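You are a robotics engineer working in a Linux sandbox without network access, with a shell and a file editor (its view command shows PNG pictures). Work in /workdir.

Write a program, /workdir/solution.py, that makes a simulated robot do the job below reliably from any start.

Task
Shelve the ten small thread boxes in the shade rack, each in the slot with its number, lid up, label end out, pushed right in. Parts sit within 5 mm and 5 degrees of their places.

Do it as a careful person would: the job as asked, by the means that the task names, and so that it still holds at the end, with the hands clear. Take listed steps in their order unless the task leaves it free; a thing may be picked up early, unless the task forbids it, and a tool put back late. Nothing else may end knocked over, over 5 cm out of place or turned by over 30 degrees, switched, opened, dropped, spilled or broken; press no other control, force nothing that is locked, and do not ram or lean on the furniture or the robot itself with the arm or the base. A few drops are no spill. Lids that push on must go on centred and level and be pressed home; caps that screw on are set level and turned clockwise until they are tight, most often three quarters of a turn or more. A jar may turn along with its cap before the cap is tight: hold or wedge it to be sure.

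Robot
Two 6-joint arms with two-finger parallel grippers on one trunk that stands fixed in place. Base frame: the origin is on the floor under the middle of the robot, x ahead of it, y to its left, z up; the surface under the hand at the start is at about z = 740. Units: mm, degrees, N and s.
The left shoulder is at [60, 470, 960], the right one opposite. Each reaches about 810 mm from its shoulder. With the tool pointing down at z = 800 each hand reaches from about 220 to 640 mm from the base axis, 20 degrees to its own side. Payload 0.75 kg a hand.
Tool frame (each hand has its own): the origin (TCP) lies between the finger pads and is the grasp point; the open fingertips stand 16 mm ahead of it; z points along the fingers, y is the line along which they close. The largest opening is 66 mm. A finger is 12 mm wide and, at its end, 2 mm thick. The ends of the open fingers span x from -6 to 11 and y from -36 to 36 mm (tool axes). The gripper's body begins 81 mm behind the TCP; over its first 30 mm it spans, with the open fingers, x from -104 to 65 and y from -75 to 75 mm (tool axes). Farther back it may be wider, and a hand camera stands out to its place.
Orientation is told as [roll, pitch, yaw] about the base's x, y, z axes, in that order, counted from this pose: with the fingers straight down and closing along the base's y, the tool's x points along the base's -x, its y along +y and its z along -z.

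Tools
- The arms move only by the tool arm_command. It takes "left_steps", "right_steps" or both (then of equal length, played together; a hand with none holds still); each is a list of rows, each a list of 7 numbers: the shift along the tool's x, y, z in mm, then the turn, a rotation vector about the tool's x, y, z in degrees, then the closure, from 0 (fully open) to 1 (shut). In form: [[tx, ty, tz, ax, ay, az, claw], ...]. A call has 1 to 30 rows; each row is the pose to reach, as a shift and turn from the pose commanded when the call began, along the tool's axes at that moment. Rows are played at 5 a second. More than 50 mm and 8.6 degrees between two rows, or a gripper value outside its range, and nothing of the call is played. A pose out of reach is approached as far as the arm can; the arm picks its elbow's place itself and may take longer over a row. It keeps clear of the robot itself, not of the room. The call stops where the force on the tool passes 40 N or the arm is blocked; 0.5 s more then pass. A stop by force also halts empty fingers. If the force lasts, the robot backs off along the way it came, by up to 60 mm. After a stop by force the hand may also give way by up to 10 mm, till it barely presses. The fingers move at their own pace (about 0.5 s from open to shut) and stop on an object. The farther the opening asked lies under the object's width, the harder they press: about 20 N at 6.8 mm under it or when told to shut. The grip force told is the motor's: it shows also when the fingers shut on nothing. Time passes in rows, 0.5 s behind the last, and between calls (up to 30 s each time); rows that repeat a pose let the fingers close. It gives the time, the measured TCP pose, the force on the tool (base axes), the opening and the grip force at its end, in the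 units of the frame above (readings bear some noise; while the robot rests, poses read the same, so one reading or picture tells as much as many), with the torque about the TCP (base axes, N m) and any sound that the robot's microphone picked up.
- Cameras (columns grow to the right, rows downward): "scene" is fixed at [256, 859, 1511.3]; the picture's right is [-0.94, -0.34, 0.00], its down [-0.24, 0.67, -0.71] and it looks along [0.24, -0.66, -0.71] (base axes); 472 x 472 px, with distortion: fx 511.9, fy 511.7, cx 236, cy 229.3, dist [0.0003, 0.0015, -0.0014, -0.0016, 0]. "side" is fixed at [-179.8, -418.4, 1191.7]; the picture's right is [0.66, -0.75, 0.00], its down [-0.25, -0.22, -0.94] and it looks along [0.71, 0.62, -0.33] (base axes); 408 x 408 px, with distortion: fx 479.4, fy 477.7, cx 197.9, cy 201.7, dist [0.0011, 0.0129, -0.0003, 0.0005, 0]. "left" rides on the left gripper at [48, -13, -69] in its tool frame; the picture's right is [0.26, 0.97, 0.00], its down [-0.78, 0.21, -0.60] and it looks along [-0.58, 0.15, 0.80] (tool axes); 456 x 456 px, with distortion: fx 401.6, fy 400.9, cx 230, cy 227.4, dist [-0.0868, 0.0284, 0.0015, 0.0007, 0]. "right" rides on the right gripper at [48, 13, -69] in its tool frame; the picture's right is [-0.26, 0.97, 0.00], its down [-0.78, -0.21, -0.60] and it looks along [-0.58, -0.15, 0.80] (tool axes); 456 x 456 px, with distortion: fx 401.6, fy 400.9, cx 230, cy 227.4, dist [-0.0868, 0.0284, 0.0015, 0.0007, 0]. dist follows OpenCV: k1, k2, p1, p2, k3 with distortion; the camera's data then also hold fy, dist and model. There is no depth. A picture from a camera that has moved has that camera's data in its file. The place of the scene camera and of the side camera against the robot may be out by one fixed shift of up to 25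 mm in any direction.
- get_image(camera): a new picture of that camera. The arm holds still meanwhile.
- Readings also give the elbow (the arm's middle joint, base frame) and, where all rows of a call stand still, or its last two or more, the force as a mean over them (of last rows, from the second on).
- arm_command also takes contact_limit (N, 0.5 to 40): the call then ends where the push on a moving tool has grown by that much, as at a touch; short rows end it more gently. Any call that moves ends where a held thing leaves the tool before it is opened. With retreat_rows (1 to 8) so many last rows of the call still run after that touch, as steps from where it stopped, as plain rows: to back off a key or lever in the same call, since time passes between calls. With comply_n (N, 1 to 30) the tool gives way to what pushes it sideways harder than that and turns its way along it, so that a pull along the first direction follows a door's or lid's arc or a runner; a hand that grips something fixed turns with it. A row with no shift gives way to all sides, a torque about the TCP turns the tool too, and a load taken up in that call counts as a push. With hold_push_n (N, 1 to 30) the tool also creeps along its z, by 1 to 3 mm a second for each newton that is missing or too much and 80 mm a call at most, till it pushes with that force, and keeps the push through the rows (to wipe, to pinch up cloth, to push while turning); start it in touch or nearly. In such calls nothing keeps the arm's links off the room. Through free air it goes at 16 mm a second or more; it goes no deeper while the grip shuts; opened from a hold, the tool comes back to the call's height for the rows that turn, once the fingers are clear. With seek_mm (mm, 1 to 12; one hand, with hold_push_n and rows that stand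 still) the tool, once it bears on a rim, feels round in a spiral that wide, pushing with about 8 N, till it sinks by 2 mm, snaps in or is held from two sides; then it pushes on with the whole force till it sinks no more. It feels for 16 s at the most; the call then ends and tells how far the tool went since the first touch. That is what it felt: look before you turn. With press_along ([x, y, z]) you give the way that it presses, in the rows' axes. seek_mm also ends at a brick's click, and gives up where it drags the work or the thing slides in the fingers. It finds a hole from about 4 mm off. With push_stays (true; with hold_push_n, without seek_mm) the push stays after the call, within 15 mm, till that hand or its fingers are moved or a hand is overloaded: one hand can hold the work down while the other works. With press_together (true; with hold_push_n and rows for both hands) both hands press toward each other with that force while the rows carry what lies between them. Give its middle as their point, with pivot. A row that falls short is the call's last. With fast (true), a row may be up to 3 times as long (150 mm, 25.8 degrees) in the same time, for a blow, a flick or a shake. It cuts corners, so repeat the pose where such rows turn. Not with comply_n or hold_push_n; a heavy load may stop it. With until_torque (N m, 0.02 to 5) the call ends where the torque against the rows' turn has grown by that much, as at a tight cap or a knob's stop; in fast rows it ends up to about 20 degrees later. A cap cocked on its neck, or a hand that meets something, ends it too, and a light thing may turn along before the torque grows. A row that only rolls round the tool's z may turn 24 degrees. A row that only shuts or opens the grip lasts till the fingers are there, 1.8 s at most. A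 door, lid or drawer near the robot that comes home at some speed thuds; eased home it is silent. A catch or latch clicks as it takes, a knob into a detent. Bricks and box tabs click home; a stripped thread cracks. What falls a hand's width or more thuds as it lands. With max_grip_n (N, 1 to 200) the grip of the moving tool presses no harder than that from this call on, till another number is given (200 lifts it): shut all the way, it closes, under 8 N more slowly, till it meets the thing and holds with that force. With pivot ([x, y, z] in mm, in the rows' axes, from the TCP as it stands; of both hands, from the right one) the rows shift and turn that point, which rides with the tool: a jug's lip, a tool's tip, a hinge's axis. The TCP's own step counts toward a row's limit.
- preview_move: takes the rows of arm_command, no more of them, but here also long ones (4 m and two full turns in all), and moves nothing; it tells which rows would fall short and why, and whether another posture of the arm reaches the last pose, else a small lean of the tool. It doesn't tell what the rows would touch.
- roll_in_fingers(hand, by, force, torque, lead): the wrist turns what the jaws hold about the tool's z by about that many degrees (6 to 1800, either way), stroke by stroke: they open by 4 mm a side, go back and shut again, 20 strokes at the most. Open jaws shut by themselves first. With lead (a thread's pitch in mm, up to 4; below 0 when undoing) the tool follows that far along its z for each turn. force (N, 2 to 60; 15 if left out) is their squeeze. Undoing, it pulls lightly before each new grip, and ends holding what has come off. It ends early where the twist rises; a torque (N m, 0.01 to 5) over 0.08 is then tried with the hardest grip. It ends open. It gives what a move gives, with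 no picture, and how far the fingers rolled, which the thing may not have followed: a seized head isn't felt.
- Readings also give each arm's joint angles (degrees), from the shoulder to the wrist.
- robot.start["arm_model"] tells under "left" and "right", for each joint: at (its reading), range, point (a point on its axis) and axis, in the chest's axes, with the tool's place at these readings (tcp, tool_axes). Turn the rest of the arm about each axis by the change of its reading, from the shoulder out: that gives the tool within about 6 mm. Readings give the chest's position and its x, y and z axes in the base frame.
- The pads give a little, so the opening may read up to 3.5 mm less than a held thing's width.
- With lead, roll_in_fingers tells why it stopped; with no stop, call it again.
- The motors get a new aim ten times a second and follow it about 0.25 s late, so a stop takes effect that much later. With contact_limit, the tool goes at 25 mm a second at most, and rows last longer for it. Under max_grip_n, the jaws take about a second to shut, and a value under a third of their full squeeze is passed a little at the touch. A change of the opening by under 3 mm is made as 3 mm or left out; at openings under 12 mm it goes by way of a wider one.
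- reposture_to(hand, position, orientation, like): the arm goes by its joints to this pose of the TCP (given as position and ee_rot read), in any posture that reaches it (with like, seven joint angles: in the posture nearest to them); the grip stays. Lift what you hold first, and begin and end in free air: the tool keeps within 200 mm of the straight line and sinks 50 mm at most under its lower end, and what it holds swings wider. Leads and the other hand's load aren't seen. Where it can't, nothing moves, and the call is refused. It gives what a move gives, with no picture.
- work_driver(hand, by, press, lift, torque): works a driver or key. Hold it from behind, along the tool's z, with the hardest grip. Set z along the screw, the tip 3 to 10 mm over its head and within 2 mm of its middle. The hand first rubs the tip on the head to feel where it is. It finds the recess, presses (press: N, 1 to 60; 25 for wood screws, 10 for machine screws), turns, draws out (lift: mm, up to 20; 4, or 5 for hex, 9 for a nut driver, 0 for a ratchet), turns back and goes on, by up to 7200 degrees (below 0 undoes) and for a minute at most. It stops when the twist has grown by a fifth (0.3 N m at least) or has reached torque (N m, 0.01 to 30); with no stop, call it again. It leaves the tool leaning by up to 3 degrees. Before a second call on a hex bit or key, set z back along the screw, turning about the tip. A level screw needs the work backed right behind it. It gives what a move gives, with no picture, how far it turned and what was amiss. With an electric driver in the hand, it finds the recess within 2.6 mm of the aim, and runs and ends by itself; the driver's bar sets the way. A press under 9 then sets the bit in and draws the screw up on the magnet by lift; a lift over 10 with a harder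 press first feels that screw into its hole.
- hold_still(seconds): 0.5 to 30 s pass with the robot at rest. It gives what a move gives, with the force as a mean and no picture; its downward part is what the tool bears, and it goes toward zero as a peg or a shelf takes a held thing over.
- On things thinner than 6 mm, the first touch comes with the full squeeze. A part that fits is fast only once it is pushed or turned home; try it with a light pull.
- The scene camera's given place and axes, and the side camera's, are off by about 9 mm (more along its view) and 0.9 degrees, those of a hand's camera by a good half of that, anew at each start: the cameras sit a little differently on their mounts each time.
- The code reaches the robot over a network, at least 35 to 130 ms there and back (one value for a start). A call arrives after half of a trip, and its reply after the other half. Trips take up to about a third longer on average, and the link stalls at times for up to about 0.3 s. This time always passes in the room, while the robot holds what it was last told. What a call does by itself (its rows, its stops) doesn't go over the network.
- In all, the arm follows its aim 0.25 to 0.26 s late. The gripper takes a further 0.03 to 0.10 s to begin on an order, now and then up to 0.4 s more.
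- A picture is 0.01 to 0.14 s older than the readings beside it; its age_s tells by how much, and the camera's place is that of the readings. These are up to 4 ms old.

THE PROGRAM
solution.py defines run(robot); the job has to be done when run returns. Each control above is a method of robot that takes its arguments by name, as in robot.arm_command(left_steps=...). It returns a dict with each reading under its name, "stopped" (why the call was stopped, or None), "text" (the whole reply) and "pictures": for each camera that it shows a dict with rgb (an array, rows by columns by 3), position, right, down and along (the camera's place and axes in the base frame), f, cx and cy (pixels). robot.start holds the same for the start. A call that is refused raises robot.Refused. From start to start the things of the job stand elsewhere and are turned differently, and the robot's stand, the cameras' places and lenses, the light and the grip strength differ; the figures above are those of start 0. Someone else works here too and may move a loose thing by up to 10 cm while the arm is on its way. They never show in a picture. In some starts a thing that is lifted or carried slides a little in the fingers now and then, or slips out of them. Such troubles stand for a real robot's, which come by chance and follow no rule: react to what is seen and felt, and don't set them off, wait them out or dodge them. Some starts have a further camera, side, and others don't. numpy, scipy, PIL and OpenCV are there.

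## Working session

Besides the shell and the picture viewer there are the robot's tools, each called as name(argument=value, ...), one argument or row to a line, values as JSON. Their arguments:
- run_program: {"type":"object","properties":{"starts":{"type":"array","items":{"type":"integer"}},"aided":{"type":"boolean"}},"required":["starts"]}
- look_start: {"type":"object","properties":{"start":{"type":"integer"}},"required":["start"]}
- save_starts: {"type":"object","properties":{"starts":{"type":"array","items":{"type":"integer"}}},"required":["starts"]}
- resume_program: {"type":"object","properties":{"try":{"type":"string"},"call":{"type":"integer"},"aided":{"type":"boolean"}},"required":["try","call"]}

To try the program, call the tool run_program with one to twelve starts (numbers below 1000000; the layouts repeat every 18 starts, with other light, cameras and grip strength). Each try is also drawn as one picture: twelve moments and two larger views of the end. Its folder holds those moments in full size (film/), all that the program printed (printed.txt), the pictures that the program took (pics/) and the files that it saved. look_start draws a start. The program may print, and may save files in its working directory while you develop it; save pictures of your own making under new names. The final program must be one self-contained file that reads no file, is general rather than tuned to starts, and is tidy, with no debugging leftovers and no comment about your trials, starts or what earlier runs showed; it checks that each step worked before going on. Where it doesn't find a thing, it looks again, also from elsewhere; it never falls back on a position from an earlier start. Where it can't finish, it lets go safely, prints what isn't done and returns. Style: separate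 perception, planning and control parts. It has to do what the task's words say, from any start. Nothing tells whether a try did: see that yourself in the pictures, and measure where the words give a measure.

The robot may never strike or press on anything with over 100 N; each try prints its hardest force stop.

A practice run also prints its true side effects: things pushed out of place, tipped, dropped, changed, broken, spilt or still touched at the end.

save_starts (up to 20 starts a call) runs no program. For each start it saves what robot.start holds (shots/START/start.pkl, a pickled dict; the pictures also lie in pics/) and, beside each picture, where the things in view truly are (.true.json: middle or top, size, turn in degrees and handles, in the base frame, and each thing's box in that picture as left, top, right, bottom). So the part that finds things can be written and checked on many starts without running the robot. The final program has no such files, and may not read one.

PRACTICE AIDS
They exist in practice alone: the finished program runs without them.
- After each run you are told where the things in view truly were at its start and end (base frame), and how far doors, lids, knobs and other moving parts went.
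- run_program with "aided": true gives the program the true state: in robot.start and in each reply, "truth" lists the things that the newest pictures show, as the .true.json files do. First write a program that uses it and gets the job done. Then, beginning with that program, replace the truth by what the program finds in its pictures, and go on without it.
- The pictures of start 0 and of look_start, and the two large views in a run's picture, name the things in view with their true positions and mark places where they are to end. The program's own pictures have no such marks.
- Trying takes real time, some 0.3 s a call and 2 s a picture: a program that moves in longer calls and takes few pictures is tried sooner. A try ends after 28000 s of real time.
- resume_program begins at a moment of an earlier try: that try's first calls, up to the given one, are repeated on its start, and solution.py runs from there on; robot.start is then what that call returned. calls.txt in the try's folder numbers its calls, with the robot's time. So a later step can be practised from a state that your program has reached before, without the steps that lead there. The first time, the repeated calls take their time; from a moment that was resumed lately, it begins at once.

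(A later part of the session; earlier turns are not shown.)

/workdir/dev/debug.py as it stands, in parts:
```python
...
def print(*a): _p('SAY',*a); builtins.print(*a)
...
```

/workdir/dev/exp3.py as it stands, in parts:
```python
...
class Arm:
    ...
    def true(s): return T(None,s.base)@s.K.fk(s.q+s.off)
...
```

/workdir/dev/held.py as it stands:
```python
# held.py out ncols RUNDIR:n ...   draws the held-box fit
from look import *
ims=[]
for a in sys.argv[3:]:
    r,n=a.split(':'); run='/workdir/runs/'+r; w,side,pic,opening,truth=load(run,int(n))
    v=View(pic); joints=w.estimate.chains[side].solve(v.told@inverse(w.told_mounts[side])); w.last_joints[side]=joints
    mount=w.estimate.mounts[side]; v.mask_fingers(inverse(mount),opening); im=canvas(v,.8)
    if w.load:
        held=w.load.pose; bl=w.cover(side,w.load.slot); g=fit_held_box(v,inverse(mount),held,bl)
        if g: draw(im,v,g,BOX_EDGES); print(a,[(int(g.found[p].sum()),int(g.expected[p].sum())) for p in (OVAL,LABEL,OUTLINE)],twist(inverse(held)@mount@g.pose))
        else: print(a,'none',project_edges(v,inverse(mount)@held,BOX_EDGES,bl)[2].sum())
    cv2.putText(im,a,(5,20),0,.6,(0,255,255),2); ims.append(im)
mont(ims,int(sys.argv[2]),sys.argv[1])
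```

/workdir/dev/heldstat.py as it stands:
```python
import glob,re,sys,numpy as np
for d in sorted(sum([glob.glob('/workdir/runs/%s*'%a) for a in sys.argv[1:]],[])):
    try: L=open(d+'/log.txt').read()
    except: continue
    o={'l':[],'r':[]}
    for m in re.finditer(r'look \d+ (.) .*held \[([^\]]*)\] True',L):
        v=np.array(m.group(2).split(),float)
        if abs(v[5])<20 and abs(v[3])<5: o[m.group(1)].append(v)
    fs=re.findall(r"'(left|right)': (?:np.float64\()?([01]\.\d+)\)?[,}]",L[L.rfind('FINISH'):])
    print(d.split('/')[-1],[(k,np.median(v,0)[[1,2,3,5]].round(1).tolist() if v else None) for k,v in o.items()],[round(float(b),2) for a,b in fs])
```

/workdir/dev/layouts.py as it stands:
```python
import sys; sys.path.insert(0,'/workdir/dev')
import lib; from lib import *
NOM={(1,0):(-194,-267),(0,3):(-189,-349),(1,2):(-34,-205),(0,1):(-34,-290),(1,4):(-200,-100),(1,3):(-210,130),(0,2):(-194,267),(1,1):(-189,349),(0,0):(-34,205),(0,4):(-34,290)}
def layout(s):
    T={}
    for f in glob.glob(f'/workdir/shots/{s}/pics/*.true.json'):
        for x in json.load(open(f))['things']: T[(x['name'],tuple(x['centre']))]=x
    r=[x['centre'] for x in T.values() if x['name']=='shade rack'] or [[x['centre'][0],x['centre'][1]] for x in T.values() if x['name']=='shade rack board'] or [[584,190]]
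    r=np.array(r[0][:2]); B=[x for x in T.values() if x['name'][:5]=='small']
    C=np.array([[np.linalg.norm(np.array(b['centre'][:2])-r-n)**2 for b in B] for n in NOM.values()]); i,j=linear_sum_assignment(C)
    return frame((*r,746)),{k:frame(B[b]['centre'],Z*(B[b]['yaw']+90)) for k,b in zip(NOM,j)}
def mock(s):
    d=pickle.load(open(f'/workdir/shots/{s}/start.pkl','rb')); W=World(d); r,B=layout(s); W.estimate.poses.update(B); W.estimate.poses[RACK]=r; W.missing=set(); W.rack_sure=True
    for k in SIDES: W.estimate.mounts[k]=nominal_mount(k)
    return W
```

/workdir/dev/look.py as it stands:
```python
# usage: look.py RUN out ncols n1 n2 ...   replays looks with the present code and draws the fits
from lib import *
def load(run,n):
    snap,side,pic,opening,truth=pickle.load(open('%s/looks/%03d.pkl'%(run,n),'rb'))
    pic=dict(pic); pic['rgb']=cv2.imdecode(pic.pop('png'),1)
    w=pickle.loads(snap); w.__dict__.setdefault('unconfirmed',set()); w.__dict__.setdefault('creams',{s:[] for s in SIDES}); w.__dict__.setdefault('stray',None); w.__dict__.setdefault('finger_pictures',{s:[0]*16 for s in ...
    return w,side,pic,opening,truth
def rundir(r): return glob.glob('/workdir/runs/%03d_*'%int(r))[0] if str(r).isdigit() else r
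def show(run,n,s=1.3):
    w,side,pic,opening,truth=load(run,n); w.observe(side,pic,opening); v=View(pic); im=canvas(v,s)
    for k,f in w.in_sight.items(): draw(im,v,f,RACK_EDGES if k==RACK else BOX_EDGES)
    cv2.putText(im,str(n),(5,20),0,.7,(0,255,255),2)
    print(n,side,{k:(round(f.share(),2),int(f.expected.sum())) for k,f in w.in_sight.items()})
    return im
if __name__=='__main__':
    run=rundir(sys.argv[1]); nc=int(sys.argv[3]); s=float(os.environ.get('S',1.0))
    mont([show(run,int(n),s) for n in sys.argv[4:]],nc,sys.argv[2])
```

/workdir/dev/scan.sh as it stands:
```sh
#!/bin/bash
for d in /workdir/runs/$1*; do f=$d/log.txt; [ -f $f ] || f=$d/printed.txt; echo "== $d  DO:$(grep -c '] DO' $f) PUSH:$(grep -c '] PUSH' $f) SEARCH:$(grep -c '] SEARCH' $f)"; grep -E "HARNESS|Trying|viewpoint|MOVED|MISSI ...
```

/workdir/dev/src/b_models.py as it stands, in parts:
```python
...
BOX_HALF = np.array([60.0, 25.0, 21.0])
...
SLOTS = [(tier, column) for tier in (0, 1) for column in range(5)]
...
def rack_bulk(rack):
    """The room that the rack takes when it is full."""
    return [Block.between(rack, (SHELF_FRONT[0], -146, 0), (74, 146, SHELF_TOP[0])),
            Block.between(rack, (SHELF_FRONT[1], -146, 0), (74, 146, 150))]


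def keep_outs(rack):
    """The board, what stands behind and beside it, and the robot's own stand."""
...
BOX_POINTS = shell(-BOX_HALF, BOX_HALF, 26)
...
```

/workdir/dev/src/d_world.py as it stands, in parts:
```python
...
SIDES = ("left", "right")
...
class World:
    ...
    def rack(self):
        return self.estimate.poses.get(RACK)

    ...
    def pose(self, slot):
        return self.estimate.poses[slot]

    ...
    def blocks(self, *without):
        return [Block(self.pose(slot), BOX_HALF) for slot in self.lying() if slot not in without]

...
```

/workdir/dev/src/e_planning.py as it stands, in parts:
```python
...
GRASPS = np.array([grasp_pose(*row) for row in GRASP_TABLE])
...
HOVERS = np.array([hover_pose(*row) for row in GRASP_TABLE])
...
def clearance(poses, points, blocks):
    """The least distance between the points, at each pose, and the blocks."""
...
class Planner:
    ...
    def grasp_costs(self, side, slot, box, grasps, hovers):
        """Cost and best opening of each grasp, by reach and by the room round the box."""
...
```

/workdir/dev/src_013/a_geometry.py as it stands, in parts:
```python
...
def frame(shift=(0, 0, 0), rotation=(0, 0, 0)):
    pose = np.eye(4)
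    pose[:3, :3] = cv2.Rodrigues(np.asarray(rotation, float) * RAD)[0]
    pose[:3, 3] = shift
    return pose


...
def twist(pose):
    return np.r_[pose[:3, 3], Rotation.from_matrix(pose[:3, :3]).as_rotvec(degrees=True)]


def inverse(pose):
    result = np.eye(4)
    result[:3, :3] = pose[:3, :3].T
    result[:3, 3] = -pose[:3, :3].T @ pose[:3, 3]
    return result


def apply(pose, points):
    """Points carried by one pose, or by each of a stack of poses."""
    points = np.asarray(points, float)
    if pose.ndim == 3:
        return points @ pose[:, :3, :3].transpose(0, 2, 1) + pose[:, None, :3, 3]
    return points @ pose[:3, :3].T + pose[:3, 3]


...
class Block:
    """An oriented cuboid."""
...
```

```bash
cd /workdir/dev; ./scan.sh 014 | grep -vE "look [0-9] |look 1[01] |TEXT"; python heldstat.py 014; tail -32 ../runs/014_start44/log.txt | cut -c1-200
```

```text
== /workdir/runs/014_start36  DO:14 PUSH:10 SEARCH:1
[307 572] DRAW_OUT 
[337 628] STOPPED arm_command stopped in row 7 (right hand): the held thing left the tool; the commanded pose is now the measured one
[338 629] SAY Trying again: the box slipped out.
[341 634] look 104 r MOVED 01[ 43.2 17.2 -64.8 -0.3 0.1 1.6] 
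[352 656] SAY Trying again: the hand is held up.
== /workdir/runs/014_start37  DO:12 PUSH:10 SEARCH:1
[78 151] look 27 l MOVED 13[ 1.1 -0. 3.2 0. 0.2 0.3] 
[227 418] look 72 l MISSING {(1, 1)}
[227 418] SAY Trying again: things are not where they were.
[229 422] look 73 l MOVED 11[-10.5 -99. -0.2 0.1 0. -0.8] 
[271 500] look 86 r MOVED 03[-0.2 1.1 3.9 -0.2 -0.4 -0.2] 
== /workdir/runs/014_start38  DO:14 PUSH:10 SEARCH:1
[74 128] look 26 l MOVED 14[ 0.1 -1.1 5.1 -0.2 0.1 0. ] 
[345 635] STOPPED arm_command stopped in row 7 (left hand): the held thing left the tool; the commanded pose is now the measured one
[346 636] SAY Trying again: the box slipped out.
[350 646] look 105 l MOVED 00[ -3. 1.1 -62. -0. -0.3 1.3] 
== /workdir/runs/014_start39  DO:14 PUSH:10 SEARCH:0
[77 152] look 27 l MOVED 14[-1. 0.1 -3. 0.1 0.2 0.1] 
== /workdir/runs/014_start40  DO:16 PUSH:10 SEARCH:2
[117 219] look 38 l MISSING {(1, 3)}
[117 219] SAY Trying again: things are not where they were.
[119 225] look 39 l MOVED 13[-19. 85.3 -0.5 -0.2 -0.1 -1.1] 
[270 524] STOPPED arm_command stopped in row 8 (left hand): the held thing left the tool; the commanded pose is now the measured one
[271 525] SAY Trying again: the box slipped out.
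[274 530] look 81 l MOVED 00[ 11.9 -1.1 -66.2 -0.1 -0.3 1.5] 
== /workdir/runs/014_start41  DO:15 PUSH:10 SEARCH:1
[91 166] look 29 l MISSING {(0, 2)}
[91 166] SAY Trying again: things are not where they were.
[93 170] look 30 l MOVED 02[-56.2 -24.3 -0.1 -0. 0. -0.1] 
== /workdir/runs/014_start42  DO:14 PUSH:10 SEARCH:1
[30 62] look 12 r MOVED 12[-4. -2.3 0.1 0. 0. -0.4] 01[-4.6 -2.2 -0.1 0. -0. -0.4] 03[ 5. 0.9 0. 0. -0. -0.5] 
[203 377] look 64 l MISSING {(1, 1)}
[205 378] SAY Trying again: things are not where they were.
[207 382] look 66 l MOVED 11[-26.2 -56.9 -0.1 -0. -0.1 1.4] 
[344 649] look 107 r MOVED 01[-0.1 1.1 3.2 -0.3 0.2 -0.2] 
== /workdir/runs/014_start43  DO:17 PUSH:10 SEARCH:2
[65 127] STOPPED arm_command stopped in row 7 (left hand): the held thing left the tool; the commanded pose is now the measured one
[66 128] SAY Trying again: the box slipped out.
[70 139] look 22 l MOVED 13[ -4.8 -0.1 -63.7 -0.2 -0.2 -0.5] 
[80 157] look 26 l held [-28. 0. 2. 0.2 -5.9 0.1] False 
[80 157] SAY Trying again: the held box or the rack is not where it was.
[80 157] PUT_LOAD_ASIDE 
[82 163] look 27 l held [-28. 0. 2. 0.2 -5.9 0.1] False 
[118 225] look 38 l MISSING {(0, 4)}
[118 225] SAY Trying again: things are not where they were.
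[120 231] look 39 l MOVED 04[-45. -53.7 0. 0.4 0.1 -0. ] 
[340 665] look 104 l MOVED 00[ 0.6 1. 3.1 0.4 -0.7 0.1] 
== /workdir/runs/014_start44  DO:13 PUSH:9 SEARCH:3
[193 374] look 58 r held [-14.3 -0. 3.3 -0.7 -5.5 -0.6] False 
[228 441] look 67 l MOVED 00[-50.9 24.4 0.2 -0. 0.1 0.4] 
[390 761] SAY Not done: lower shelf, slot 1 from the left.
== /workdir/runs/014_start45  DO:11 PUSH:10 SEARCH:0
[130 243] DRAW_OUT 
== /workdir/runs/014_start46  DO:12 PUSH:10 SEARCH:0
== /workdir/runs/014_start47  DO:16 PUSH:10 SEARCH:0
[139 250] SAY Trying again: no room for the fingers.
[316 625] SAY Trying again: no room for the fingers.
014_start36 [('l', [0.0, 3.8, 0.1, 0.1]), ('r', [0.0, 3.7, -0.4, -0.1])] [0.98, 0.98]
014_start37 [('l', [0.0, 2.7, 0.0, -0.2]), ('r', None)] [1.0, 1.0]
014_start38 [('l', [0.0, 2.9, 0.3, 0.0]), ('r', [0.2, 3.2, -0.6, -0.5])] [0.99, 1.0]
014_start39 [('l', [0.0, 1.5, 0.3, -0.5]), ('r', None)] [0.97, 0.98]
014_start40 [('l', [0.0, 2.3, 0.3, 0.5]), ('r', [0.1, 9.4, 0.3, 0.4])] [0.98, 1.0]
014_start41 [('l', [0.0, 1.5, 0.2, 0.2]), ('r', [0.3, 1.3, -0.3, 0.5])] [1.0, 0.97]
014_start42 [('l', [0.1, 2.0, -0.1, -0.1]), ('r', [0.2, 8.9, -0.2, -0.3])] [0.86, 1.0]
014_start43 [('l', [0.0, 1.6, 0.2, 0.0]), ('r', [0.2, 3.5, -0.2, 0.2])] [0.99, 0.99]
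014_start44 [('l', [0.0, 2.1, 0.2, 0.3]), ('r', [0.0, 3.3, -0.2, 0.0])] [0.97, 1.0]
014_start45 [('l', [0.1, 2.3, 0.2, 0.2]), ('r', None)] [0.98, 0.98]
014_start46 [('l', [0.0, 1.9, 0.1, 0.0]), ('r', None)] [0.97, 1.0]
014_start47 [('l', [0.0, 3.2, 0.1, 0.1]), ('r', [0.1, 3.0, -0.8, -0.1])] [0.97, 0.99]
[365 715] look 105 l 12:0.96/155 dtool [0.  0.1 0.1] held [-35.3  -0.1  -1.2   1.  -11.8   1. ] True  
[365 715]     nose [-43.2  -0.2   3.4] rpy [0.3 0.  0.1]
[366 717]   mv l 10.0 [414. 143. 870.] err [-1.4  0.4  0.4] w 48.6
[367 718]   mv l 10.0 [416. 143. 870.] err [0.4 0.1 0.5] w 48.6
[368 718] look 106 l 12:0.96/155 rack:1.00/35 11:1.00/37 13:1.00/44 dtool [-0.  -0.   0.5] held [-35.3  -0.1  -1.2   1.  -11.8   1. ] True  
[368 718]     nose [-21.4   0.    4.2] rpy [ 0.1 -0.1  0.2]
[369 721]   mv l 10.0 [465. 143. 868.] err [-1.2 -0.3  0.3] w 48.6
[370 722]   mv l 10.0 [465. 144. 865.] err [-0.8  0.3 -0.9] w 48.6
[372 726]   mv l 15.0 [423. 145. 867.] err [ 1.1  1.8 -2.3] w 60.6
[373 726] look 107 l rack:0.98/190 02:1.00/37 11:0.90/52 12:1.00/158 13:0.97/58 dtool [-0.1 -0.2 -0.2]   
[373 726] PUSH ((1, 2), array([-43.9,  -0. ,  -0.2,   0. ,   0.4,  -0. ]))
[375 733]   mv l 15.0 [416. 143. 882.] err [-0.2 -0.5  1.7] w 27.9
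[376 736]   mv l 10.0 [474. 143. 879.] err [-1.4 -0.6 -1.2] w 27.9
[377 738]   mv l 22.0 [415. 144. 902.] err [-1.6  0.5  0.4] w 27.9
[379 739] look 108 l rack:1.00/163 01:0.85/79 02:0.97/76 03:1.00/50 10:1.00/51 11:0.99/147 12:1.00/169 13:1.00/93 dtool [-0.4  0.4 -0.1]   
[379 739]   offset [-2.2 -0.1 -0.1 -0.   0.5 -0. ]
[379 739] SEARCH (0, 0)
[380 745]   mv l 34.0 [ 501.  290. 1038.] err [ 0.9 -0.6 -0.8] w 66.0
[381 745] look 109 l rack:1.00/83 00:1.00/102 10:0.95/102 dtool [-0.3 -0.9  0.3]   
[381 745] SEARCH (0, 0)
[382 747]   mv l 34.0 [ 498.  291. 1036.] err [-1.1  0.3 -2.8] w 66.0
[383 747] look 110 l rack:1.00/92 00:1.00/102 10:0.93/98 dtool [-0.2 -0.1  0. ]   
[383 747] SEARCH (0, 0)
[384 749]   mv l 34.0 [ 501.  292. 1039.] err [ 1.9  1.3 -0.4] w 66.0
[385 749] look 111 l rack:1.00/79 00:1.00/102 10:0.92/98 dtool [-0.  -0.1  0.1]   
[386 753]   mv l 34.0 [372.  54. 943.] err [ 0.2 -0.1  2.2] w 66.0
[387 753] look 112 l rack:1.00/277 01:0.89/70 02:0.88/75 03:1.00/76 04:0.88/76 11:1.00/51 12:0.99/142 13:1.00/169 14:1.00/169 dtool [ 0.5  1.2 -0.7]   
[388 756]   mv l 34.0 [371. 195. 940.] err [-0.5  1.1 -0.6] w 66.0
[389 756] look 113 l rack:0.99/301 01:0.87/76 02:0.87/70 03:0.88/56 10:0.97/176 11:1.00/169 12:1.00/134 dtool [ 0.2 -0.5  0. ]   
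[389 756] FINISH (array([532.9, 143.3, 746. ,  -0. ,   0. ,   0.1]), [5.3, -0.9, -1.2, -1.5, -0.9, -0.4, -0.8, -1.6, -1.2, -0.9], {'left': array([-0.8,  0.1,  0.5,  2.6, -0. , -0.9,  0.2,  0.1,  0.2, 
[390 761]   mv l 34.0 [ 299.  471. 1071.] err [-0.5  1.4  0.7] w 66.0
[390 761] SAY Not done: lower shelf, slot 1 from the left.
```

View /workdir/runs/014_start44/film.png

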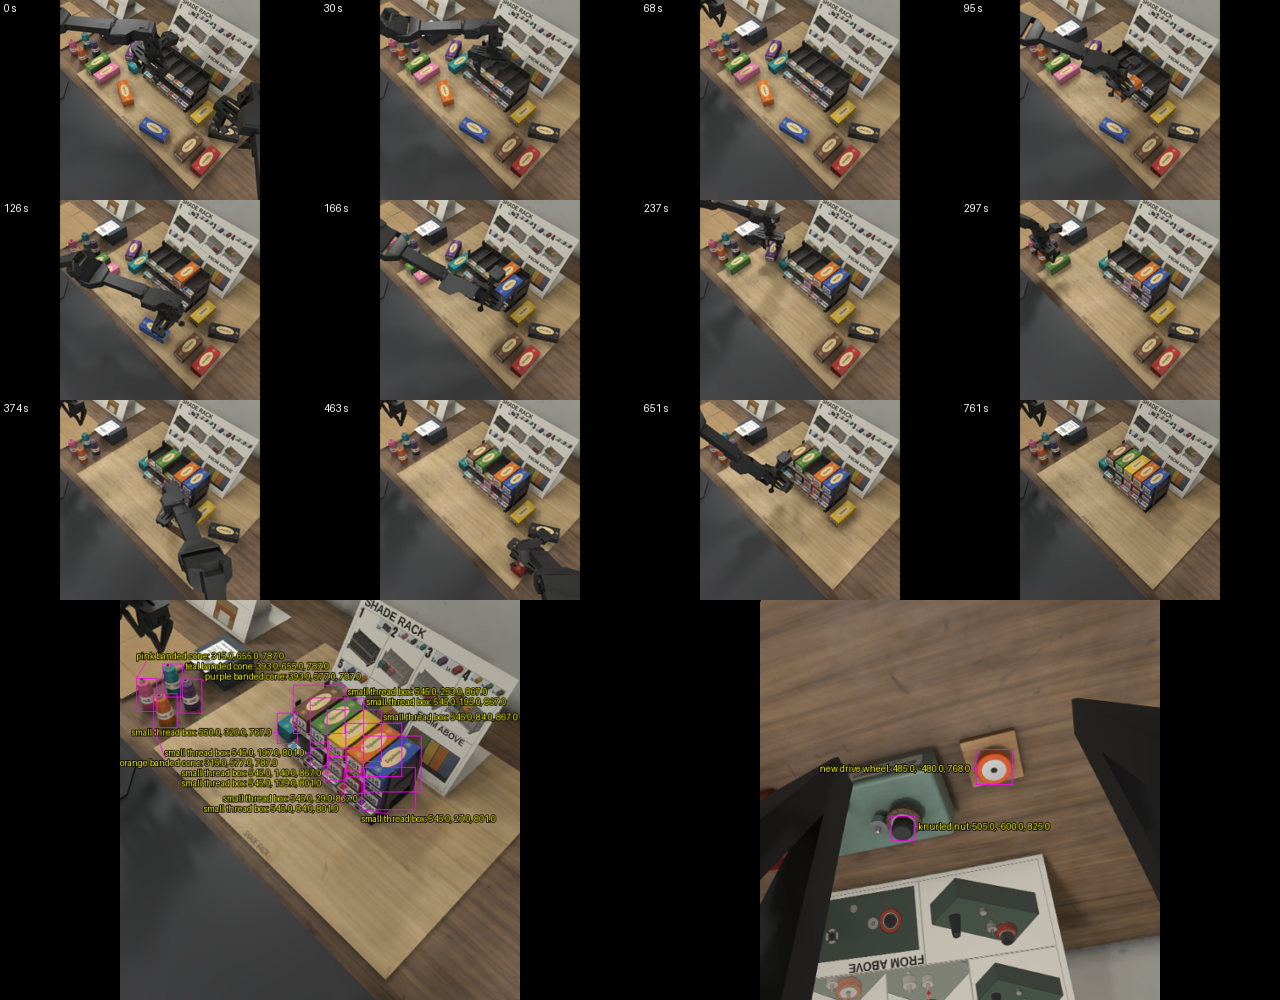

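```bash
cd /workdir/dev; export OMP_NUM_THREADS=1 OPENBLAS_NUM_THREADS=1; python - <<'EOF'
import json,glob
seen={}
for f in sorted(glob.glob('/workdir/shots/0/pics/*.true.json')):
    d=json.load(open(f)); d=d if isinstance(d,list) else list(d.values())[0]
    for t in d:
        if 'thread box' in t.get('name',''): continue
        seen[t['name']]={k:v for k,v in t.items() if k not in('name','box','in_picture')}
for k,v in seen.items(): print(k,str(v)[:200])
EOF
grep -h "MOVED" ../runs/01[034]*/log.txt | grep -oE "[01][0-4]\[[^]]*\]" | sed -E 's/.*\[ *//; s/\]//' | awk '{d=sqrt($1*$1+$2*$2); if(d>30 && $3<5 && $3>-5) printf "%.0f/%.0f ", d,$6}'; echo; cat harness.py | head -70; cat t9.py | head -30
```

```text
80/0 72/-0 98/-0 84/-1 72/-0 100/-1 87/-1 61/-0 63/1 70/-0 56/0 


# ---- practice harness: lets a box fall in awkward ways, to exercise the recovery code
_H=dict(n=0,done=set()); _pick=Shelving.pick; _insert=Shelving.insert
def _drop(self,arm,what):
    _p('HARNESS',what,arm.load.slot,twist(inverse(self.world.rack)@arm.pose@arm.load.pose)); _H['done'].add(what)
    arm.claw=0.0; arm.play([arm.aim]*4); self.world.lose(arm.pose); raise Interrupted('the box slipped out')
def _try(self,arm,boxes,what):
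    pts=np.vstack([hand_points(66),apply(arm.load.pose,BOX_POINTS)])
    for b in boxes:
        g=b@inverse(arm.load.pose)
        if self.world.estimate.margin(arm.side,g)>3 and clearance(g[None],pts,self.planner.fixed()+self.world.blocks())[0]>10:
            path=self.planner.route(arm.side,arm.pose,g,arm.load.pose)
            if path is not None: arm.follow(path,CARRYING); _drop(self,arm,what)
def _hpick(self,arm,job):
    _pick(self,arm,job); _H['n']+=1; w=self.world
    rng=_H.setdefault('rng',np.random.default_rng(int(1000*abs(self.robot.start['left_position'][0]*self.robot.start['right_position'][1]))))
    here=level(w.pose(job.slot),0); st=[w.rack@frame((x,y,0),Z*(heading(here)-heading(w.rack)+d)) for d in (0,30,-30,60,-60) for x,y in grid((-200,-170),range(-240,241,30))]
    st=[s for s in st if clearance(raised(s,21)[None],BOX_POINTS,w.blocks()+rack_bulk(w.rack))[0]>35]; st.sort(key=lambda s:gap(s,here))
    if job.quarter%2 and 'over' not in _H['done'] and 'side' in _H['done'] and rng.random()<0.5:
        _try(self,arm,[raised(s,75)@frame(rotation=X*((-90*job.quarter+180)%360-180)*165/90) for s in st],'over')
    if job.quarter: return
    if _H['n']>=2 and 'side' not in _H['done']:
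        a=rng.choice([-1,1])
        _try(self,arm,[raised(s,85)@frame(rotation=X*k*a*rng.uniform(70,85)) for s in st for k in (1,-1)],'side')
    elif _H['n']>=6 and 'lean' not in _H['done']:
        others=[w.pose(k) for k in w.lying() if not w.on_shelf(k) and lies_flat(w.pose(k))]; others.sort(key=lambda s:gap(s,here))
        offs=[frame((rng.uniform(-30,30),s*rng.uniform(28,45),75),Z*y) for y in rng.permutation([0,180,20,200,90,-90,50,230]) for s in (1,-1)]
        _try(self,arm,[o@f for o in others for f in offs if apply(inverse(w.rack),(o@f)[:3,3])[0]>-240 and abs(apply(inverse(w.rack),(o@f)[:3,3])[1])<330],'lean')
def _hinsert(self,arm,slot):
    if 'entry' not in _H['done'] and _H['n']>=10 and slot[0]==1:
        self.travel(arm,self.planner.entry(slot)@inverse(arm.load.pose)); _drop(self,arm,'entry')
    if 'rack' not in _H['done'] and _H['n']>=13:
        _H['done'].add('rack'); _p('HARNESS rack'); self.travel(arm,self.planner.entry(slot)@inverse(arm.load.pose)); self.world.rack_sure=False; raise Interrupted('harness')
    return _insert(self,arm,slot)
Shelving.pick=_hpick; Shelving.insert=_hinsert
import sys; sys.path.insert(0,'dev')
from layouts import *
import time
for s in map(int,sys.argv[1:]):
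    W=mock(s); P=Planner(W); t=time.time(); o=[]; at={k:P.park_pose(k) for k in SIDES}
    def go(side,g,load=None):
        r=P.route(side,at[side],g,load); at[side]=g
        if r is None: o.append('NOROUTE'); return
        z=max(W.estimate.tool(side,q)[2,3] for q in r[::4])
        if load is not None and z>max(g[2,3],850)+15: o.append('high%d'%z)
    for it in range(30):
        todo=[k for k in SLOTS if not W.seated(k)]
        if not todo: break
        j=P.next_job(todo)
        if j is None: o.append('STUCK %s'%[(k,twist(W.pose(k))[[0,1,5]].round()) for k in todo]); break
        u=GRASP_TABLE[j.choice]; o.append('%s%d%d%s:%.0f(%d,%d,%d,%d%s)'%(j.side[0],*j.slot,'' if j.stage is None else 'R',j.cost,*u[:4],""))
        other=SIDES[j.side=='left']; go(other,P.park_pose(other))
        b=W.pose(j.slot); G=GRASPS[j.choice]; go(j.side,b@HOVERS[j.choice]); at[j.side]=raised(b@G,CARRY_LIFT); G=HOLDS[j.choice]; W.load=Load(j.side,j.slot,inverse(G))
        if j.stage is None:
            go(j.side,P.entry(j.slot)@G,inverse(G)); W.load=None; W.estimate.poses[j.slot]=W.rack@slot_pose(j.slot)
            l=P.push_lean(j.slot,P.release_depth(j.slot,G)-136)
            if l is None: o.append('NOPUSH'); l=(36,0)
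            elif l!=(36,0): o[-1]+='p%d/%d'%l
            at[j.side]=raised(P.push_pose(j.slot,-95,l),25)
        else:
            go(j.side,raised(j.stage@G,CARRY_LIFT),inverse(G)); W.load=None; W.estimate.poses[j.slot]=j.stage; at[j.side]=j.stage@HOLD_HOVERS[j.choice]
    o=[x for x in o if x[0] not in 'lr' or float(x.split(':')[1].split('(')[0])>22 or x[-1].isalpha()]; print(s,it,W.rack[:2,3],'%.0fs'%(time.time()-t),*o,flush=True)Traceback (most recent call last):
  File "<stdin>", line 5, in <module>
TypeError: 'float' object is not iterable
```

```bash
cd /workdir/dev; export OMP_NUM_THREADS=1 OPENBLAS_NUM_THREADS=1; cat layouts.py; python - <<'EOF'
import json,glob
seen={}
for f in sorted(glob.glob('/workdir/shots/0/pics/*.true.json')):
    d=json.load(open(f))
    d=[v for v in d.values() if isinstance(v,list) and v and isinstance(v[0],dict)][0] if isinstance(d,dict) else d
    for t in d:
        n=t.get('name',t.get('what'))
        if 'thread box' in n: continue
        seen[n]=[v for k,v in t.items() if k!='name'][:4]
for k,v in seen.items(): print(k,str(v)[:160])
EOF
```

```text
import sys; sys.path.insert(0,'/workdir/dev')
import lib; from lib import *
NOM={(1,0):(-194,-267),(0,3):(-189,-349),(1,2):(-34,-205),(0,1):(-34,-290),(1,4):(-200,-100),(1,3):(-210,130),(0,2):(-194,267),(1,1):(-189,349),(0,0):(-34,205),(0,4):(-34,290)}
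def layout(s):
    T={}
    for f in glob.glob(f'/workdir/shots/{s}/pics/*.true.json'):
        for x in json.load(open(f))['things']: T[(x['name'],tuple(x['centre']))]=x
    r=[x['centre'] for x in T.values() if x['name']=='shade rack'] or [[x['centre'][0],x['centre'][1]] for x in T.values() if x['name']=='shade rack board'] or [[584,190]]
    r=np.array(r[0][:2]); B=[x for x in T.values() if x['name'][:5]=='small']
    C=np.array([[np.linalg.norm(np.array(b['centre'][:2])-r-n)**2 for b in B] for n in NOM.values()]); i,j=linear_sum_assignment(C)
    return frame((*r,746)),{k:frame(B[b]['centre'],Z*(B[b]['yaw']+90)) for k,b in zip(NOM,j)}
def mock(s):
    d=pickle.load(open(f'/workdir/shots/{s}/start.pkl','rb')); W=World(d); r,B=layout(s); W.estimate.poses.update(B); W.estimate.poses[RACK]=r; W.missing=set(); W.rack_sure=True
    for k in SIDES: W.estimate.mounts[k]=nominal_mount(k)
    return W
shade rack [[584.0, 190.0, 821.0], [289.0, 148.0, 150.0], -90.0, 0]
shade rack board [[585.0, 190.0, 743.0], [770.0, 600.0, 6.0], -90.0, 0]
```

```bash
cd /workdir/dev; export OMP_NUM_THREADS=1 OPENBLAS_NUM_THREADS=1; cat > mv1.py <<'EOF'
from layouts import *
import time
def graspable(P,W,k):
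    return min(P.grasp_costs(s,k,W.pose(k),GRASPS,HOVERS)[0].min() for s in SIDES)
bad=[]; n=0; hi=[]
for s in map(int,sys.argv[2:]):
    rng=np.random.default_rng(s); W=mock(s); P=Planner(W); B={k:W.pose(k) for k in SLOTS}
    for k in SLOTS:
        for t in range(8):
            for _ in range(100):
                a,r=rng.uniform(0,2*np.pi),rng.uniform(50,100); p=frame((r*np.cos(a),r*np.sin(a),0))@B[k]; c=apply(inverse(W.rack),p[:3,3])
                W.missing=set()
                if abs(c[0])<285 and abs(c[1])<375 and clearance(p[None],BOX_POINTS,W.blocks(k)+rack_bulk(W.rack)+keep_outs(W.rack)[1:2])[0]>6: break
            else: continue
            n+=1; W.estimate.poses[k]=p
            near=[o for o in SLOTS if o!=k and clearance(p[None],BOX_POINTS,[Block(B[o],BOX_HALF)])[0]<35]
            left=[k]+near; W.missing=set(SLOTS)-set(left)
            while left:
                g=next((o for o in left if np.isfinite(graspable(P,W,o))),None)
                if g is None: break
                left.remove(g); W.missing.add(g)
            if left:
                bad.append((s,{o:W.pose(o) for o in left})); print(s,W.rack[:2,3],[(o,twist(inverse(W.rack)@W.pose(o))[[0,1,5]].round()) for o in left],'gap %.0f'%clearance(p[None],BOX_POINTS,rack_bulk(W.rack))[0],flush=True)
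            W.estimate.poses[k]=B[k]
print(len(bad),'of',n); pickle.dump(bad,open(sys.argv[1],'wb'))
EOF
time (python mv1.py /tmp/bad0.pkl 0 1 2 3 4 5 6 7 8 > /tmp/a.txt & python mv1.py /tmp/bad1.pkl 9 10 11 12 13 14 15 16 17 > /tmp/b.txt; wait); cat /tmp/a.txt /tmp/b.txt | sed 's/array//g' | tr -s ' '
```

```text
0 [584. 190.] [((0, 0), ([ 28., 178., 179.]))] gap 6
0 [584. 190.] [((0, 1), ([ 78., -301., -41.]))] gap 60
0 [584. 190.] [((0, 1), ([ 82., -322., -41.]))] gap 60
0 [584. 190.] [((0, 1), ([ 69., -288., -41.]))] gap 60
0 [584. 190.] [((1, 2), ([ 25., -203., -1.]))] gap 31
0 [584. 190.] [((1, 2), ([ 24., -196., -1.]))] gap 24
0 [584. 190.] [((1, 2), ([ 11., -182., -1.]))] gap 10
1 [584. 290.] [((1, 2), ([ 17., -194., -1.]))] gap 22
1 [584. 290.] [((1, 2), ([ 16., -178., -1.]))] gap 6
1 [584. 290.] [((1, 2), ([ 18., -180., -1.]))] gap 8
2 [584. 190.] [((0, 0), ([ 26., 192., 179.]))] gap 20
2 [584. 190.] [((1, 2), ([ 19., -182., -1.]))] gap 10
3 [634. 240.] [((0, 1), ([ -9., -349., -69.]))] gap 60
3 [634. 240.] [((0, 1), ([ 19., -341., -69.]))] gap 60
3 [634. 240.] [((0, 1), ([ -11., -337., -69.]))] gap 60
3 [634. 240.] [((0, 1), ([ -11., -311., -69.]))] gap 60
3 [634. 240.] [((0, 1), ([ 3., -340., -69.]))] gap 60
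3 [634. 240.] [((0, 1), ([ -15., -308., -69.]))] gap 60
3 [634. 240.] [((1, 1), ([-143., 373., 1.]))] gap 60
3 [634. 240.] [((1, 2), ([ 15., -238., -1.]))] gap 60
3 [634. 240.] [((1, 2), ([ 31., -219., -1.]))] gap 47
3 [634. 240.] [((1, 2), ([ 27., -263., -1.]))] gap 60
4 [584. 290.] [((0, 0), ([ 19., 197., 179.]))] gap 25
4 [584. 290.] [((0, 1), ([ 75., -293., -8.]))] gap 60
4 [584. 290.] [((0, 1), ([ 68., -287., -8.]))] gap 60
4 [584. 290.] [((0, 1), ([ 54., -306., -8.]))] gap 60
4 [584. 290.] [((0, 1), ([ 60., -300., -8.]))] gap 60
4 [584. 290.] [((0, 1), ([ 46., -298., -8.]))] gap 60
4 [584. 290.] [((0, 1), ([ 62., -327., -8.]))] gap 60
4 [584. 290.] [((1, 2), ([ 33., -226., -93.]))] gap 19
4 [584. 290.] [((1, 2), ([ -5., -234., -93.]))] gap 27
4 [584. 290.] [((1, 2), ([ 11., -217., -93.]))] gap 9
4 [584. 290.] [((1, 2), ([ 5., -231., -93.]))] gap 24
4 [584. 290.] [((1, 2), ([ 5., -235., -93.]))] gap 28
4 [584. 290.] [((1, 2), ([ 11., -236., -93.]))] gap 29
5 [534. 240.] [((0, 0), ([ 25., 201., 179.]))] gap 29
5 [534. 240.] [((1, 2), ([ 13., -179., -1.]))] gap 7
5 [534. 240.] [((1, 2), ([ 28., -187., -1.]))] gap 15
5 [534. 240.] [((1, 2), ([ 17., -192., -1.]))] gap 20
5 [534. 240.] [((1, 2), ([ 32., -193., -1.]))] gap 21
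5 [534. 240.] [((1, 2), ([ 19., -190., -1.]))] gap 18
6 [584. 240.] [((0, 0), ([ 29., 193., 179.]))] gap 22
6 [584. 240.] [((0, 0), ([ 29., 200., 179.]))] gap 28
6 [584. 240.] [((0, 0), ([ 24., 189., 179.]))] gap 17
6 [584. 240.] [((0, 0), ([ 33., 185., 179.]))] gap 13
6 [584. 240.] [((1, 2), ([ 33., -179., -1.]))] gap 7
6 [584. 240.] [((1, 2), ([ 24., -202., -1.]))] gap 30
6 [584. 240.] [((1, 2), ([ 23., -224., -1.]))] gap 52
7 [584. 190.] [((0, 0), ([ 26., 193., 179.]))] gap 21
7 [584. 190.] [((0, 4), ([ 64., 368., 126.]))] gap 60
7 [584. 190.] [((1, 2), ([ 30., -187., -1.]))] gap 15
7 [584. 190.] [((1, 2), ([ 24., -185., -1.]))] gap 13
8 [534. 140.] [((0, 0), ([ 25., 211., 179.]))] gap 40
8 [534. 140.] [((0, 0), ([ 22., 201., 179.]))] gap 29
8 [534. 140.] [((0, 0), ([ 19., 179., 179.]))] gap 7
8 [534. 140.] [((0, 0), ([ 31., 183., 179.]))] gap 12
8 [534. 140.] [((0, 0), ([ 32., 197., 179.]))] gap 25
8 [534. 140.] [((0, 0), ([ 31., 204., 179.]))] gap 33
58 of 719
9 [584. 290.] [((0, 1), ([ 36., -339., -40.]))] gap 60
9 [584. 290.] [((1, 2), ([ 31., -185., -1.]))] gap 13
10 [584. 240.] [((0, 1), ([ 20., -323., -37.]))] gap 60
10 [584. 240.] [((0, 1), ([ 34., -321., -37.]))] gap 60
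10 [584. 240.] [((0, 1), ([ 40., -318., -37.]))] gap 60
10 [584. 240.] [((0, 1), ([ 16., -295., -37.]))] gap 60
10 [584. 240.] [((1, 2), ([ 11., -184., -1.]))] gap 11
10 [584. 240.] [((1, 2), ([ 10., -179., -1.]))] gap 7
10 [584. 240.] [((1, 2), ([ 12., -181., -1.]))] gap 9
11 [584. 190.] [((0, 0), ([ 26., 198., 179.]))] gap 26
11 [584. 190.] [((0, 0), ([ 28., 181., 179.]))] gap 9
11 [584. 190.] [((1, 1), ([-134., 373., 1.]))] gap 60
11 [584. 190.] [((1, 2), ([ 30., -205., -1.]))] gap 33
12 [584. 140.] [((0, 0), ([ 10., 182., 175.]))] gap 6
12 [584. 140.] [((1, 2), ([ 30., -190., -1.]))] gap 18
12 [584. 140.] [((1, 2), ([ 29., -185., -1.]))] gap 13
13 [584. 240.] [((0, 0), ([ 21., 194., 179.]))] gap 22
13 [584. 240.] [((0, 0), ([ 17., 193., 179.]))] gap 21
13 [584. 240.] [((1, 2), ([ 33., -197., -1.]))] gap 25
13 [584. 240.] [((1, 2), ([ 25., -180., -1.]))] gap 8
13 [584. 240.] [((1, 2), ([ 32., -203., -1.]))] gap 31
13 [584. 240.] [((1, 2), ([ 25., -218., -1.]))] gap 46
13 [584. 240.] [((1, 2), ([ 24., -228., -1.]))] gap 56
13 [584. 240.] [((1, 2), ([ 28., -228., -1.]))] gap 56
13 [584. 240.] [((1, 2), ([ 30., -183., -1.]))] gap 11
14 [584. 190.] [((0, 0), ([ 30., 193., 179.]))] gap 22
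14 [584. 190.] [((0, 0), ([ 29., 184., 179.]))] gap 12
14 [584. 190.] [((1, 1), ([-110., 374., 1.]))] gap 60
15 [534. 240.] [((0, 0), ([ 31., 202., 179.]))] gap 31
15 [534. 240.] [((0, 0), ([ 23., 191., 179.]))] gap 19
15 [534. 240.] [((0, 0), ([ 25., 200., 179.]))] gap 29
15 [534. 240.] [((0, 0), ([ 27., 190., 179.]))] gap 18
15 [534. 240.] [((0, 0), ([ 25., 201., 179.]))] gap 30
15 [534. 240.] [((0, 4), ([-47., 375., 1.]))] gap 60
15 [534. 240.] [((1, 2), ([ 34., -182., -1.]))] gap 10
15 [534. 240.] [((1, 2), ([ 24., -187., -1.]))] gap 15
16 [534. 240.] [((0, 0), ([ 28., 187., 179.]))] gap 16
16 [534. 240.] [((0, 0), ([ 31., 182., 179.]))] gap 10
16 [534. 240.] [((0, 0), ([ 33., 202., 179.]))] gap 30
16 [534. 240.] [((0, 4), ([-52., 372., 1.]))] gap 60
16 [534. 240.] [((1, 2), ([ 32., -179., -1.]))] gap 7
16 [534. 240.] [((1, 2), ([ 20., -183., -1.]))] gap 11
16 [534. 240.] [((1, 2), ([ 20., -199., -1.]))] gap 27
16 [534. 240.] [((1, 2), ([ 33., -182., -1.]))] gap 10
17 [584. 190.] [((1, 2), ([ 26., -193., -1.]))] gap 21
17 [584. 190.] [((1, 2), ([ 31., -186., -1.]))] gap 14
46 of 719
real	4m49.774s
user	8m13.066s
sys	0m54.181s
```

```bash
cd /workdir/dev; export OMP_NUM_THREADS=1 OPENBLAS_NUM_THREADS=1; S=1 python held.py /workdir/v/h.png 3 014_start43:{25,26,27} 014_start44:{57,58,59}; p(){ awk -v a=$2 -v b=$3 '{n=substr($1,2)+0; if(n>=a&&n<=b)print}' ../runs/014_start$1/log.txt | cut -c1-210; echo; }; p 36 300 312; p 36 341 358; p 47 133 143; p 45 124 133; p 43 74 88
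```

```text
014_start43:25 [(56, 56), (34, 34), (29, 42)] [ 1.97 -0.08  1.09 -0.2  -0.12 -0.08]
014_start43:26 none 132
014_start43:27 none 132
014_start44:57 [(56, 56), (7, 7), (28, 34)] [ 0.3   0.25 -0.13  0.65 -0.54  0.66]
014_start44:58 none 97
[301 566]   mv l 22.0 [405. 304. 833.] err [ 0.  -0.2  0.4] w 48.8
[302 566] look 92 l 00:0.93/160 rack:1.00/27 dtool [-0.3  0.3 -0.3] held [-25.6   0.    1.5   0.4 -12.3   0.2] True  
[302 566]     nose [-90.7  -0.3  29.7] rpy [ 0.1  0.2 -0.3]
[303 569]   mv l 10.0 [434. 304. 806.] err [-0.4 -0.1 -0.1] w 48.8
[304 569] look 93 l 00:0.93/160 dtool [-0.  -0.1  0. ] held [-25.6   0.    1.5   0.4 -12.3   0.2] True  
[304 569]     nose [-61.5  -0.7   3.1] rpy [-0.1  0.1 -0.3]
[305 571]   mv l 10.0 [454. 303. 807.] err [-0.1 -1.5  1. ] w 48.8
[306 572]   mv l 10.0 [454. 303. 806.] err [-0.  -1.1  0.2] w 48.8
[307 572] look 94 l 00:0.91/159 rack:1.00/24 dtool [-0.2 -0.   0.2] held [-25.1   0.1   5.3   0.1 -12.    0.1] True  
[307 572]     nose [-41.8  -0.8   0. ] rpy [ 0.  -0.4  0.2]
[307 572] DRAW_OUT 
[308 576]   mv l 10.0 [406. 304. 837.] err [ 0.5 -0.3  0.3] w 48.8
[309 576] look 95 l 00:0.92/159 dtool [ 0.1 -0.  -0.1] held [-24.8   0.    5.3   0.2 -10.7   0.1] True  
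[309 576]     nose [-89.7  -0.2  33.1] rpy [-0.  -1.7  0.1]
[310 578]   mv l 10.0 [435. 304. 810.] err [-0.3 -0.7  0.2] w 48.8
[311 578] look 96 l 00:0.93/159 rack:1.00/21 dtool [0.  0.1 0. ] held [-24.8   0.    5.3   0.2 -10.7   0.1] True  
[311 578]     nose [-61.6  -1.    3.6] rpy [-0.5 -0.1 -0.1]
[312 580]   mv l 10.0 [455. 305. 809.] err [-0.2  0.4  0. ] w 48.8

[341 634] look 104 r rack:1.00/33 04:0.92/52 14:0.97/141 01:0.88/192 dtool [ 0.1 -0.   0.7]  MOVED 01[ 43.2  17.2 -64.8  -0.3   0.1   1.6] 
[341 634] DO ('left', (0, 1), '21', array([-42.,   9.,  30.,   0.,   0.]), 0, array([524.6, -89.3, 766.9,  -0. ,  -0.1, -39.5]), None)
[342 640]   mv r 34.0 [ 300. -470. 1070.] err [ 0.2 -0.1  0.5] w 66.1
[343 646]   mv l 34.0 [476. -46. 836.] err [ 2.   1.4 -6.5] w 65.9
[344 646] look 105 l 01:0.97/148 dtool [ 0.1  0.4 -0.7]   
[345 648]   mv l 22.0 [494. -60. 807.] err [ 1.5  2.9 -7.3] w 65.9
[346 649]   mv l 10.0 [492. -60. 805.] err [ 0.3  2.6 -8.7] w 65.9
[347 650]   mv l 10.0 [492. -62. 809.] err [ 0.   0.4 -5.4] w 65.9
[348 652]   mv l 10.0 [492. -63. 810.] err [ 0.1  0.1 -4.1] w 65.9
[349 652] look 106 l 01:0.96/142 dtool [0.  0.  0.2]   
[350 654]   mv l 10.0 [489. -60. 765.] err [ -2.8   2.9 -11. ] w 65.9
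[351 656]   mv l 22.0 [475. -47. 838.] err [ 0.5  1.5 -5. ] w 65.9
[352 656] look 107 l 01:0.96/149 dtool [-0.1 -0.1 -0.2]   
[352 656] SAY Trying again: the hand is held up.
[352 656] DO ('left', (0, 1), '27', array([-26.,  16.,  36.,   0.,   0.]), 0, array([524.5, -89.4, 767.1,  -0. ,   0.1, -39.5]), None)
[353 661]   mv l 34.0 [469. -43. 840.] err [ 0.2  0.2 -3.6] w 65.9
[354 661] look 108 l 01:0.96/142 dtool [-0.  0. -0.]   
[355 664]   mv l 22.0 [505. -71. 815.] err [ 0.4  1.4 -5.7] w 65.9
[356 665]   mv l 10.0 [505. -71. 817.] err [ 0.5  1.8 -4.4] w 65.9
[357 666]   mv l 10.0 [505. -72. 819.] err [ 0.3  0.7 -2.2] w 65.9
[358 666] look 109 l 01:0.97/100 dtool [0.  0.1 0.1]   

[133 239]   mv l 15.0 [466. 251. 881.] err [0.4 0.5 1.1] w 27.9
[134 242]   mv l 10.0 [523. 250. 879.] err [-0.7 -0.3 -1.1] w 27.9
[135 244]   mv l 22.0 [466. 250. 903.] err [0.1 0.2 1.6] w 27.9
[137 246] look 44 l rack:0.99/151 02:0.97/39 10:0.97/143 11:0.99/169 dtool [-0.2 -0.2 -0.4]   
[137 246]   offset [-1.7  0.2 -0.3 -0.   0.5 -0.1]
[137 246] DO ('left', (1, 2), '19', array([-42.,   9.,  30.,   0.,   0.]), 0, array([549.7, -10.3, 767.3,   0. ,   0.4,  -0.3]), None)
[138 250]   mv l 34.0 [485.  -9. 842.] err [ 0.2  1.1 -2.2] w 65.9
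[139 250] look 45 l 12:0.99/121 dtool [0.5 0.2 0.6]   
[139 250] SAY Trying again: no room for the fingers.
[139 250] DO ('left', (0, 4), '21', array([-26.,  16.,   0.,   0.,   0.]), 0, array([ 537.3,  524.1,  766.9,    0.2,   -0.3, -110. ]), None)
[141 261]   mv l 34.0 [547. 550. 842.] err [ 0.7  0.1 -1.3] w 65.9
[142 261] look 46 l rack:1.00/36 00:0.99/130 04:0.97/96 13:0.99/86 dtool [ 0.7 -0.5  0.6]   
[143 263]   mv l 22.0 [545. 547. 820.] err [-0.8 -1.6 -0.5] w 65.9

[125 234]   mv l 15.0 [557. 503. 831.] err [-1.1  0.1 -1.7] w 49.0
[126 234] look 42 l 00:0.96/158 dtool [0.  0.  0.1] held [-27.    0.1   2.    0.1 -17.8  -0.8] True  
[127 241]   mv l 22.0 [412. 401. 834.] err [0.1 0.3 0.2] w 49.0
[128 241] look 43 l 00:0.92/158 rack:0.89/79 dtool [-0.2 -0.   0.6] held [-27.    0.1   2.    0.1 -17.8  -0.8] True  
[128 241]     nose [-90.5  -0.   31.3] rpy [ 0.1 -0.2 -0.1]
[129 243]   mv l 10.0 [442. 401. 808.] err [0.4 0.  1.2] w 49.0
[130 243] look 44 l 00:0.93/157 rack:1.00/41 dtool [ 0.1 -0.1  0. ] held [-27.5   0.1   2.3   0.  -20.5  -0.6] True  
[130 243]     nose [-60.8   0.1  -0.8] rpy [ 0.1  2.7 -0. ]
[130 243] DRAW_OUT 
[131 247]   mv l 10.0 [413. 401. 834.] err [ 1.1 -0.   0.4] w 49.0
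[132 247] look 45 l 00:0.92/157 rack:0.89/75 dtool [-0.1  0.1  0.1] held [-27.5   0.1   2.3   0.  -20.4  -0.6] True  
[132 247]     nose [-89.4   0.9  30. ] rpy [0.  0.2 0.5]
[133 249]   mv l 10.0 [441. 401. 807.] err [0.3 0.3 0.5] w 49.0

[74 146] look 24 l 00:0.99/81 02:1.00/124 dtool [-0.1  0.   0.2]   
[75 148]   mv l 10.0 [371. 454. 770.] err [-0.5  0.3  0.1] w 65.8
[77 152]   mv l 15.0 [371. 454. 834.] err [ 0.7 -0.2  1.2] w 48.8
[78 152] look 25 l 02:0.90/132 00:1.00/29 dtool [-0.  -0.1  0.1] held [-28.    0.    2.    0.2  -5.9   0.1] True  
[79 157]   mv l 22.0 [411. 186. 834.] err [ 0.4 -0.6  1.2] w 48.8
[80 157] look 26 l dtool [-0.2 -0.2 -0.3] held [-28.    0.    2.    0.2  -5.9   0.1] False  
[80 157]     nose [-90.  -1.  31.] rpy [ 0.  -0.2  0. ]
[80 157] SAY Trying again: the held box or the rack is not where it was.
[80 157] PUT_LOAD_ASIDE 
[81 163]   mv l 22.0 [389. 162. 833.] err [-0.2 -0.9  0.4] w 48.8
[82 163] look 27 l dtool [ 0. -0. -0.] held [-28.    0.    2.    0.2  -5.9   0.1] False  
[83 166]   mv l 15.0 [389. 162. 779.] err [-0.  -0.6  0.1] w 48.8
[84 168]   mv l 5.0 [389. 162. 770.] err [-0.  -0.9  3. ] w 48.8
[86 171]   mv l 22.0 [389. 162. 835.] err [-0.  -0.2 -2.2] w 66.0
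[87 171] look 28 l rack:1.00/96 00:0.99/114 02:0.97/101 13:1.00/100 dtool [-0.   0.4 -0. ]   
[87 171] DO ('left', (0, 2), '4', array([-26.,   3.,  18.,   0.,   0.]), 0, array([402.6, 186. , 767.9,   0.7,   0.7,  59.7]), None)
[88 174]   mv l 34.0 [380. 145. 843.] err [-0.4 -0.4 -1.5] w 66.0
```

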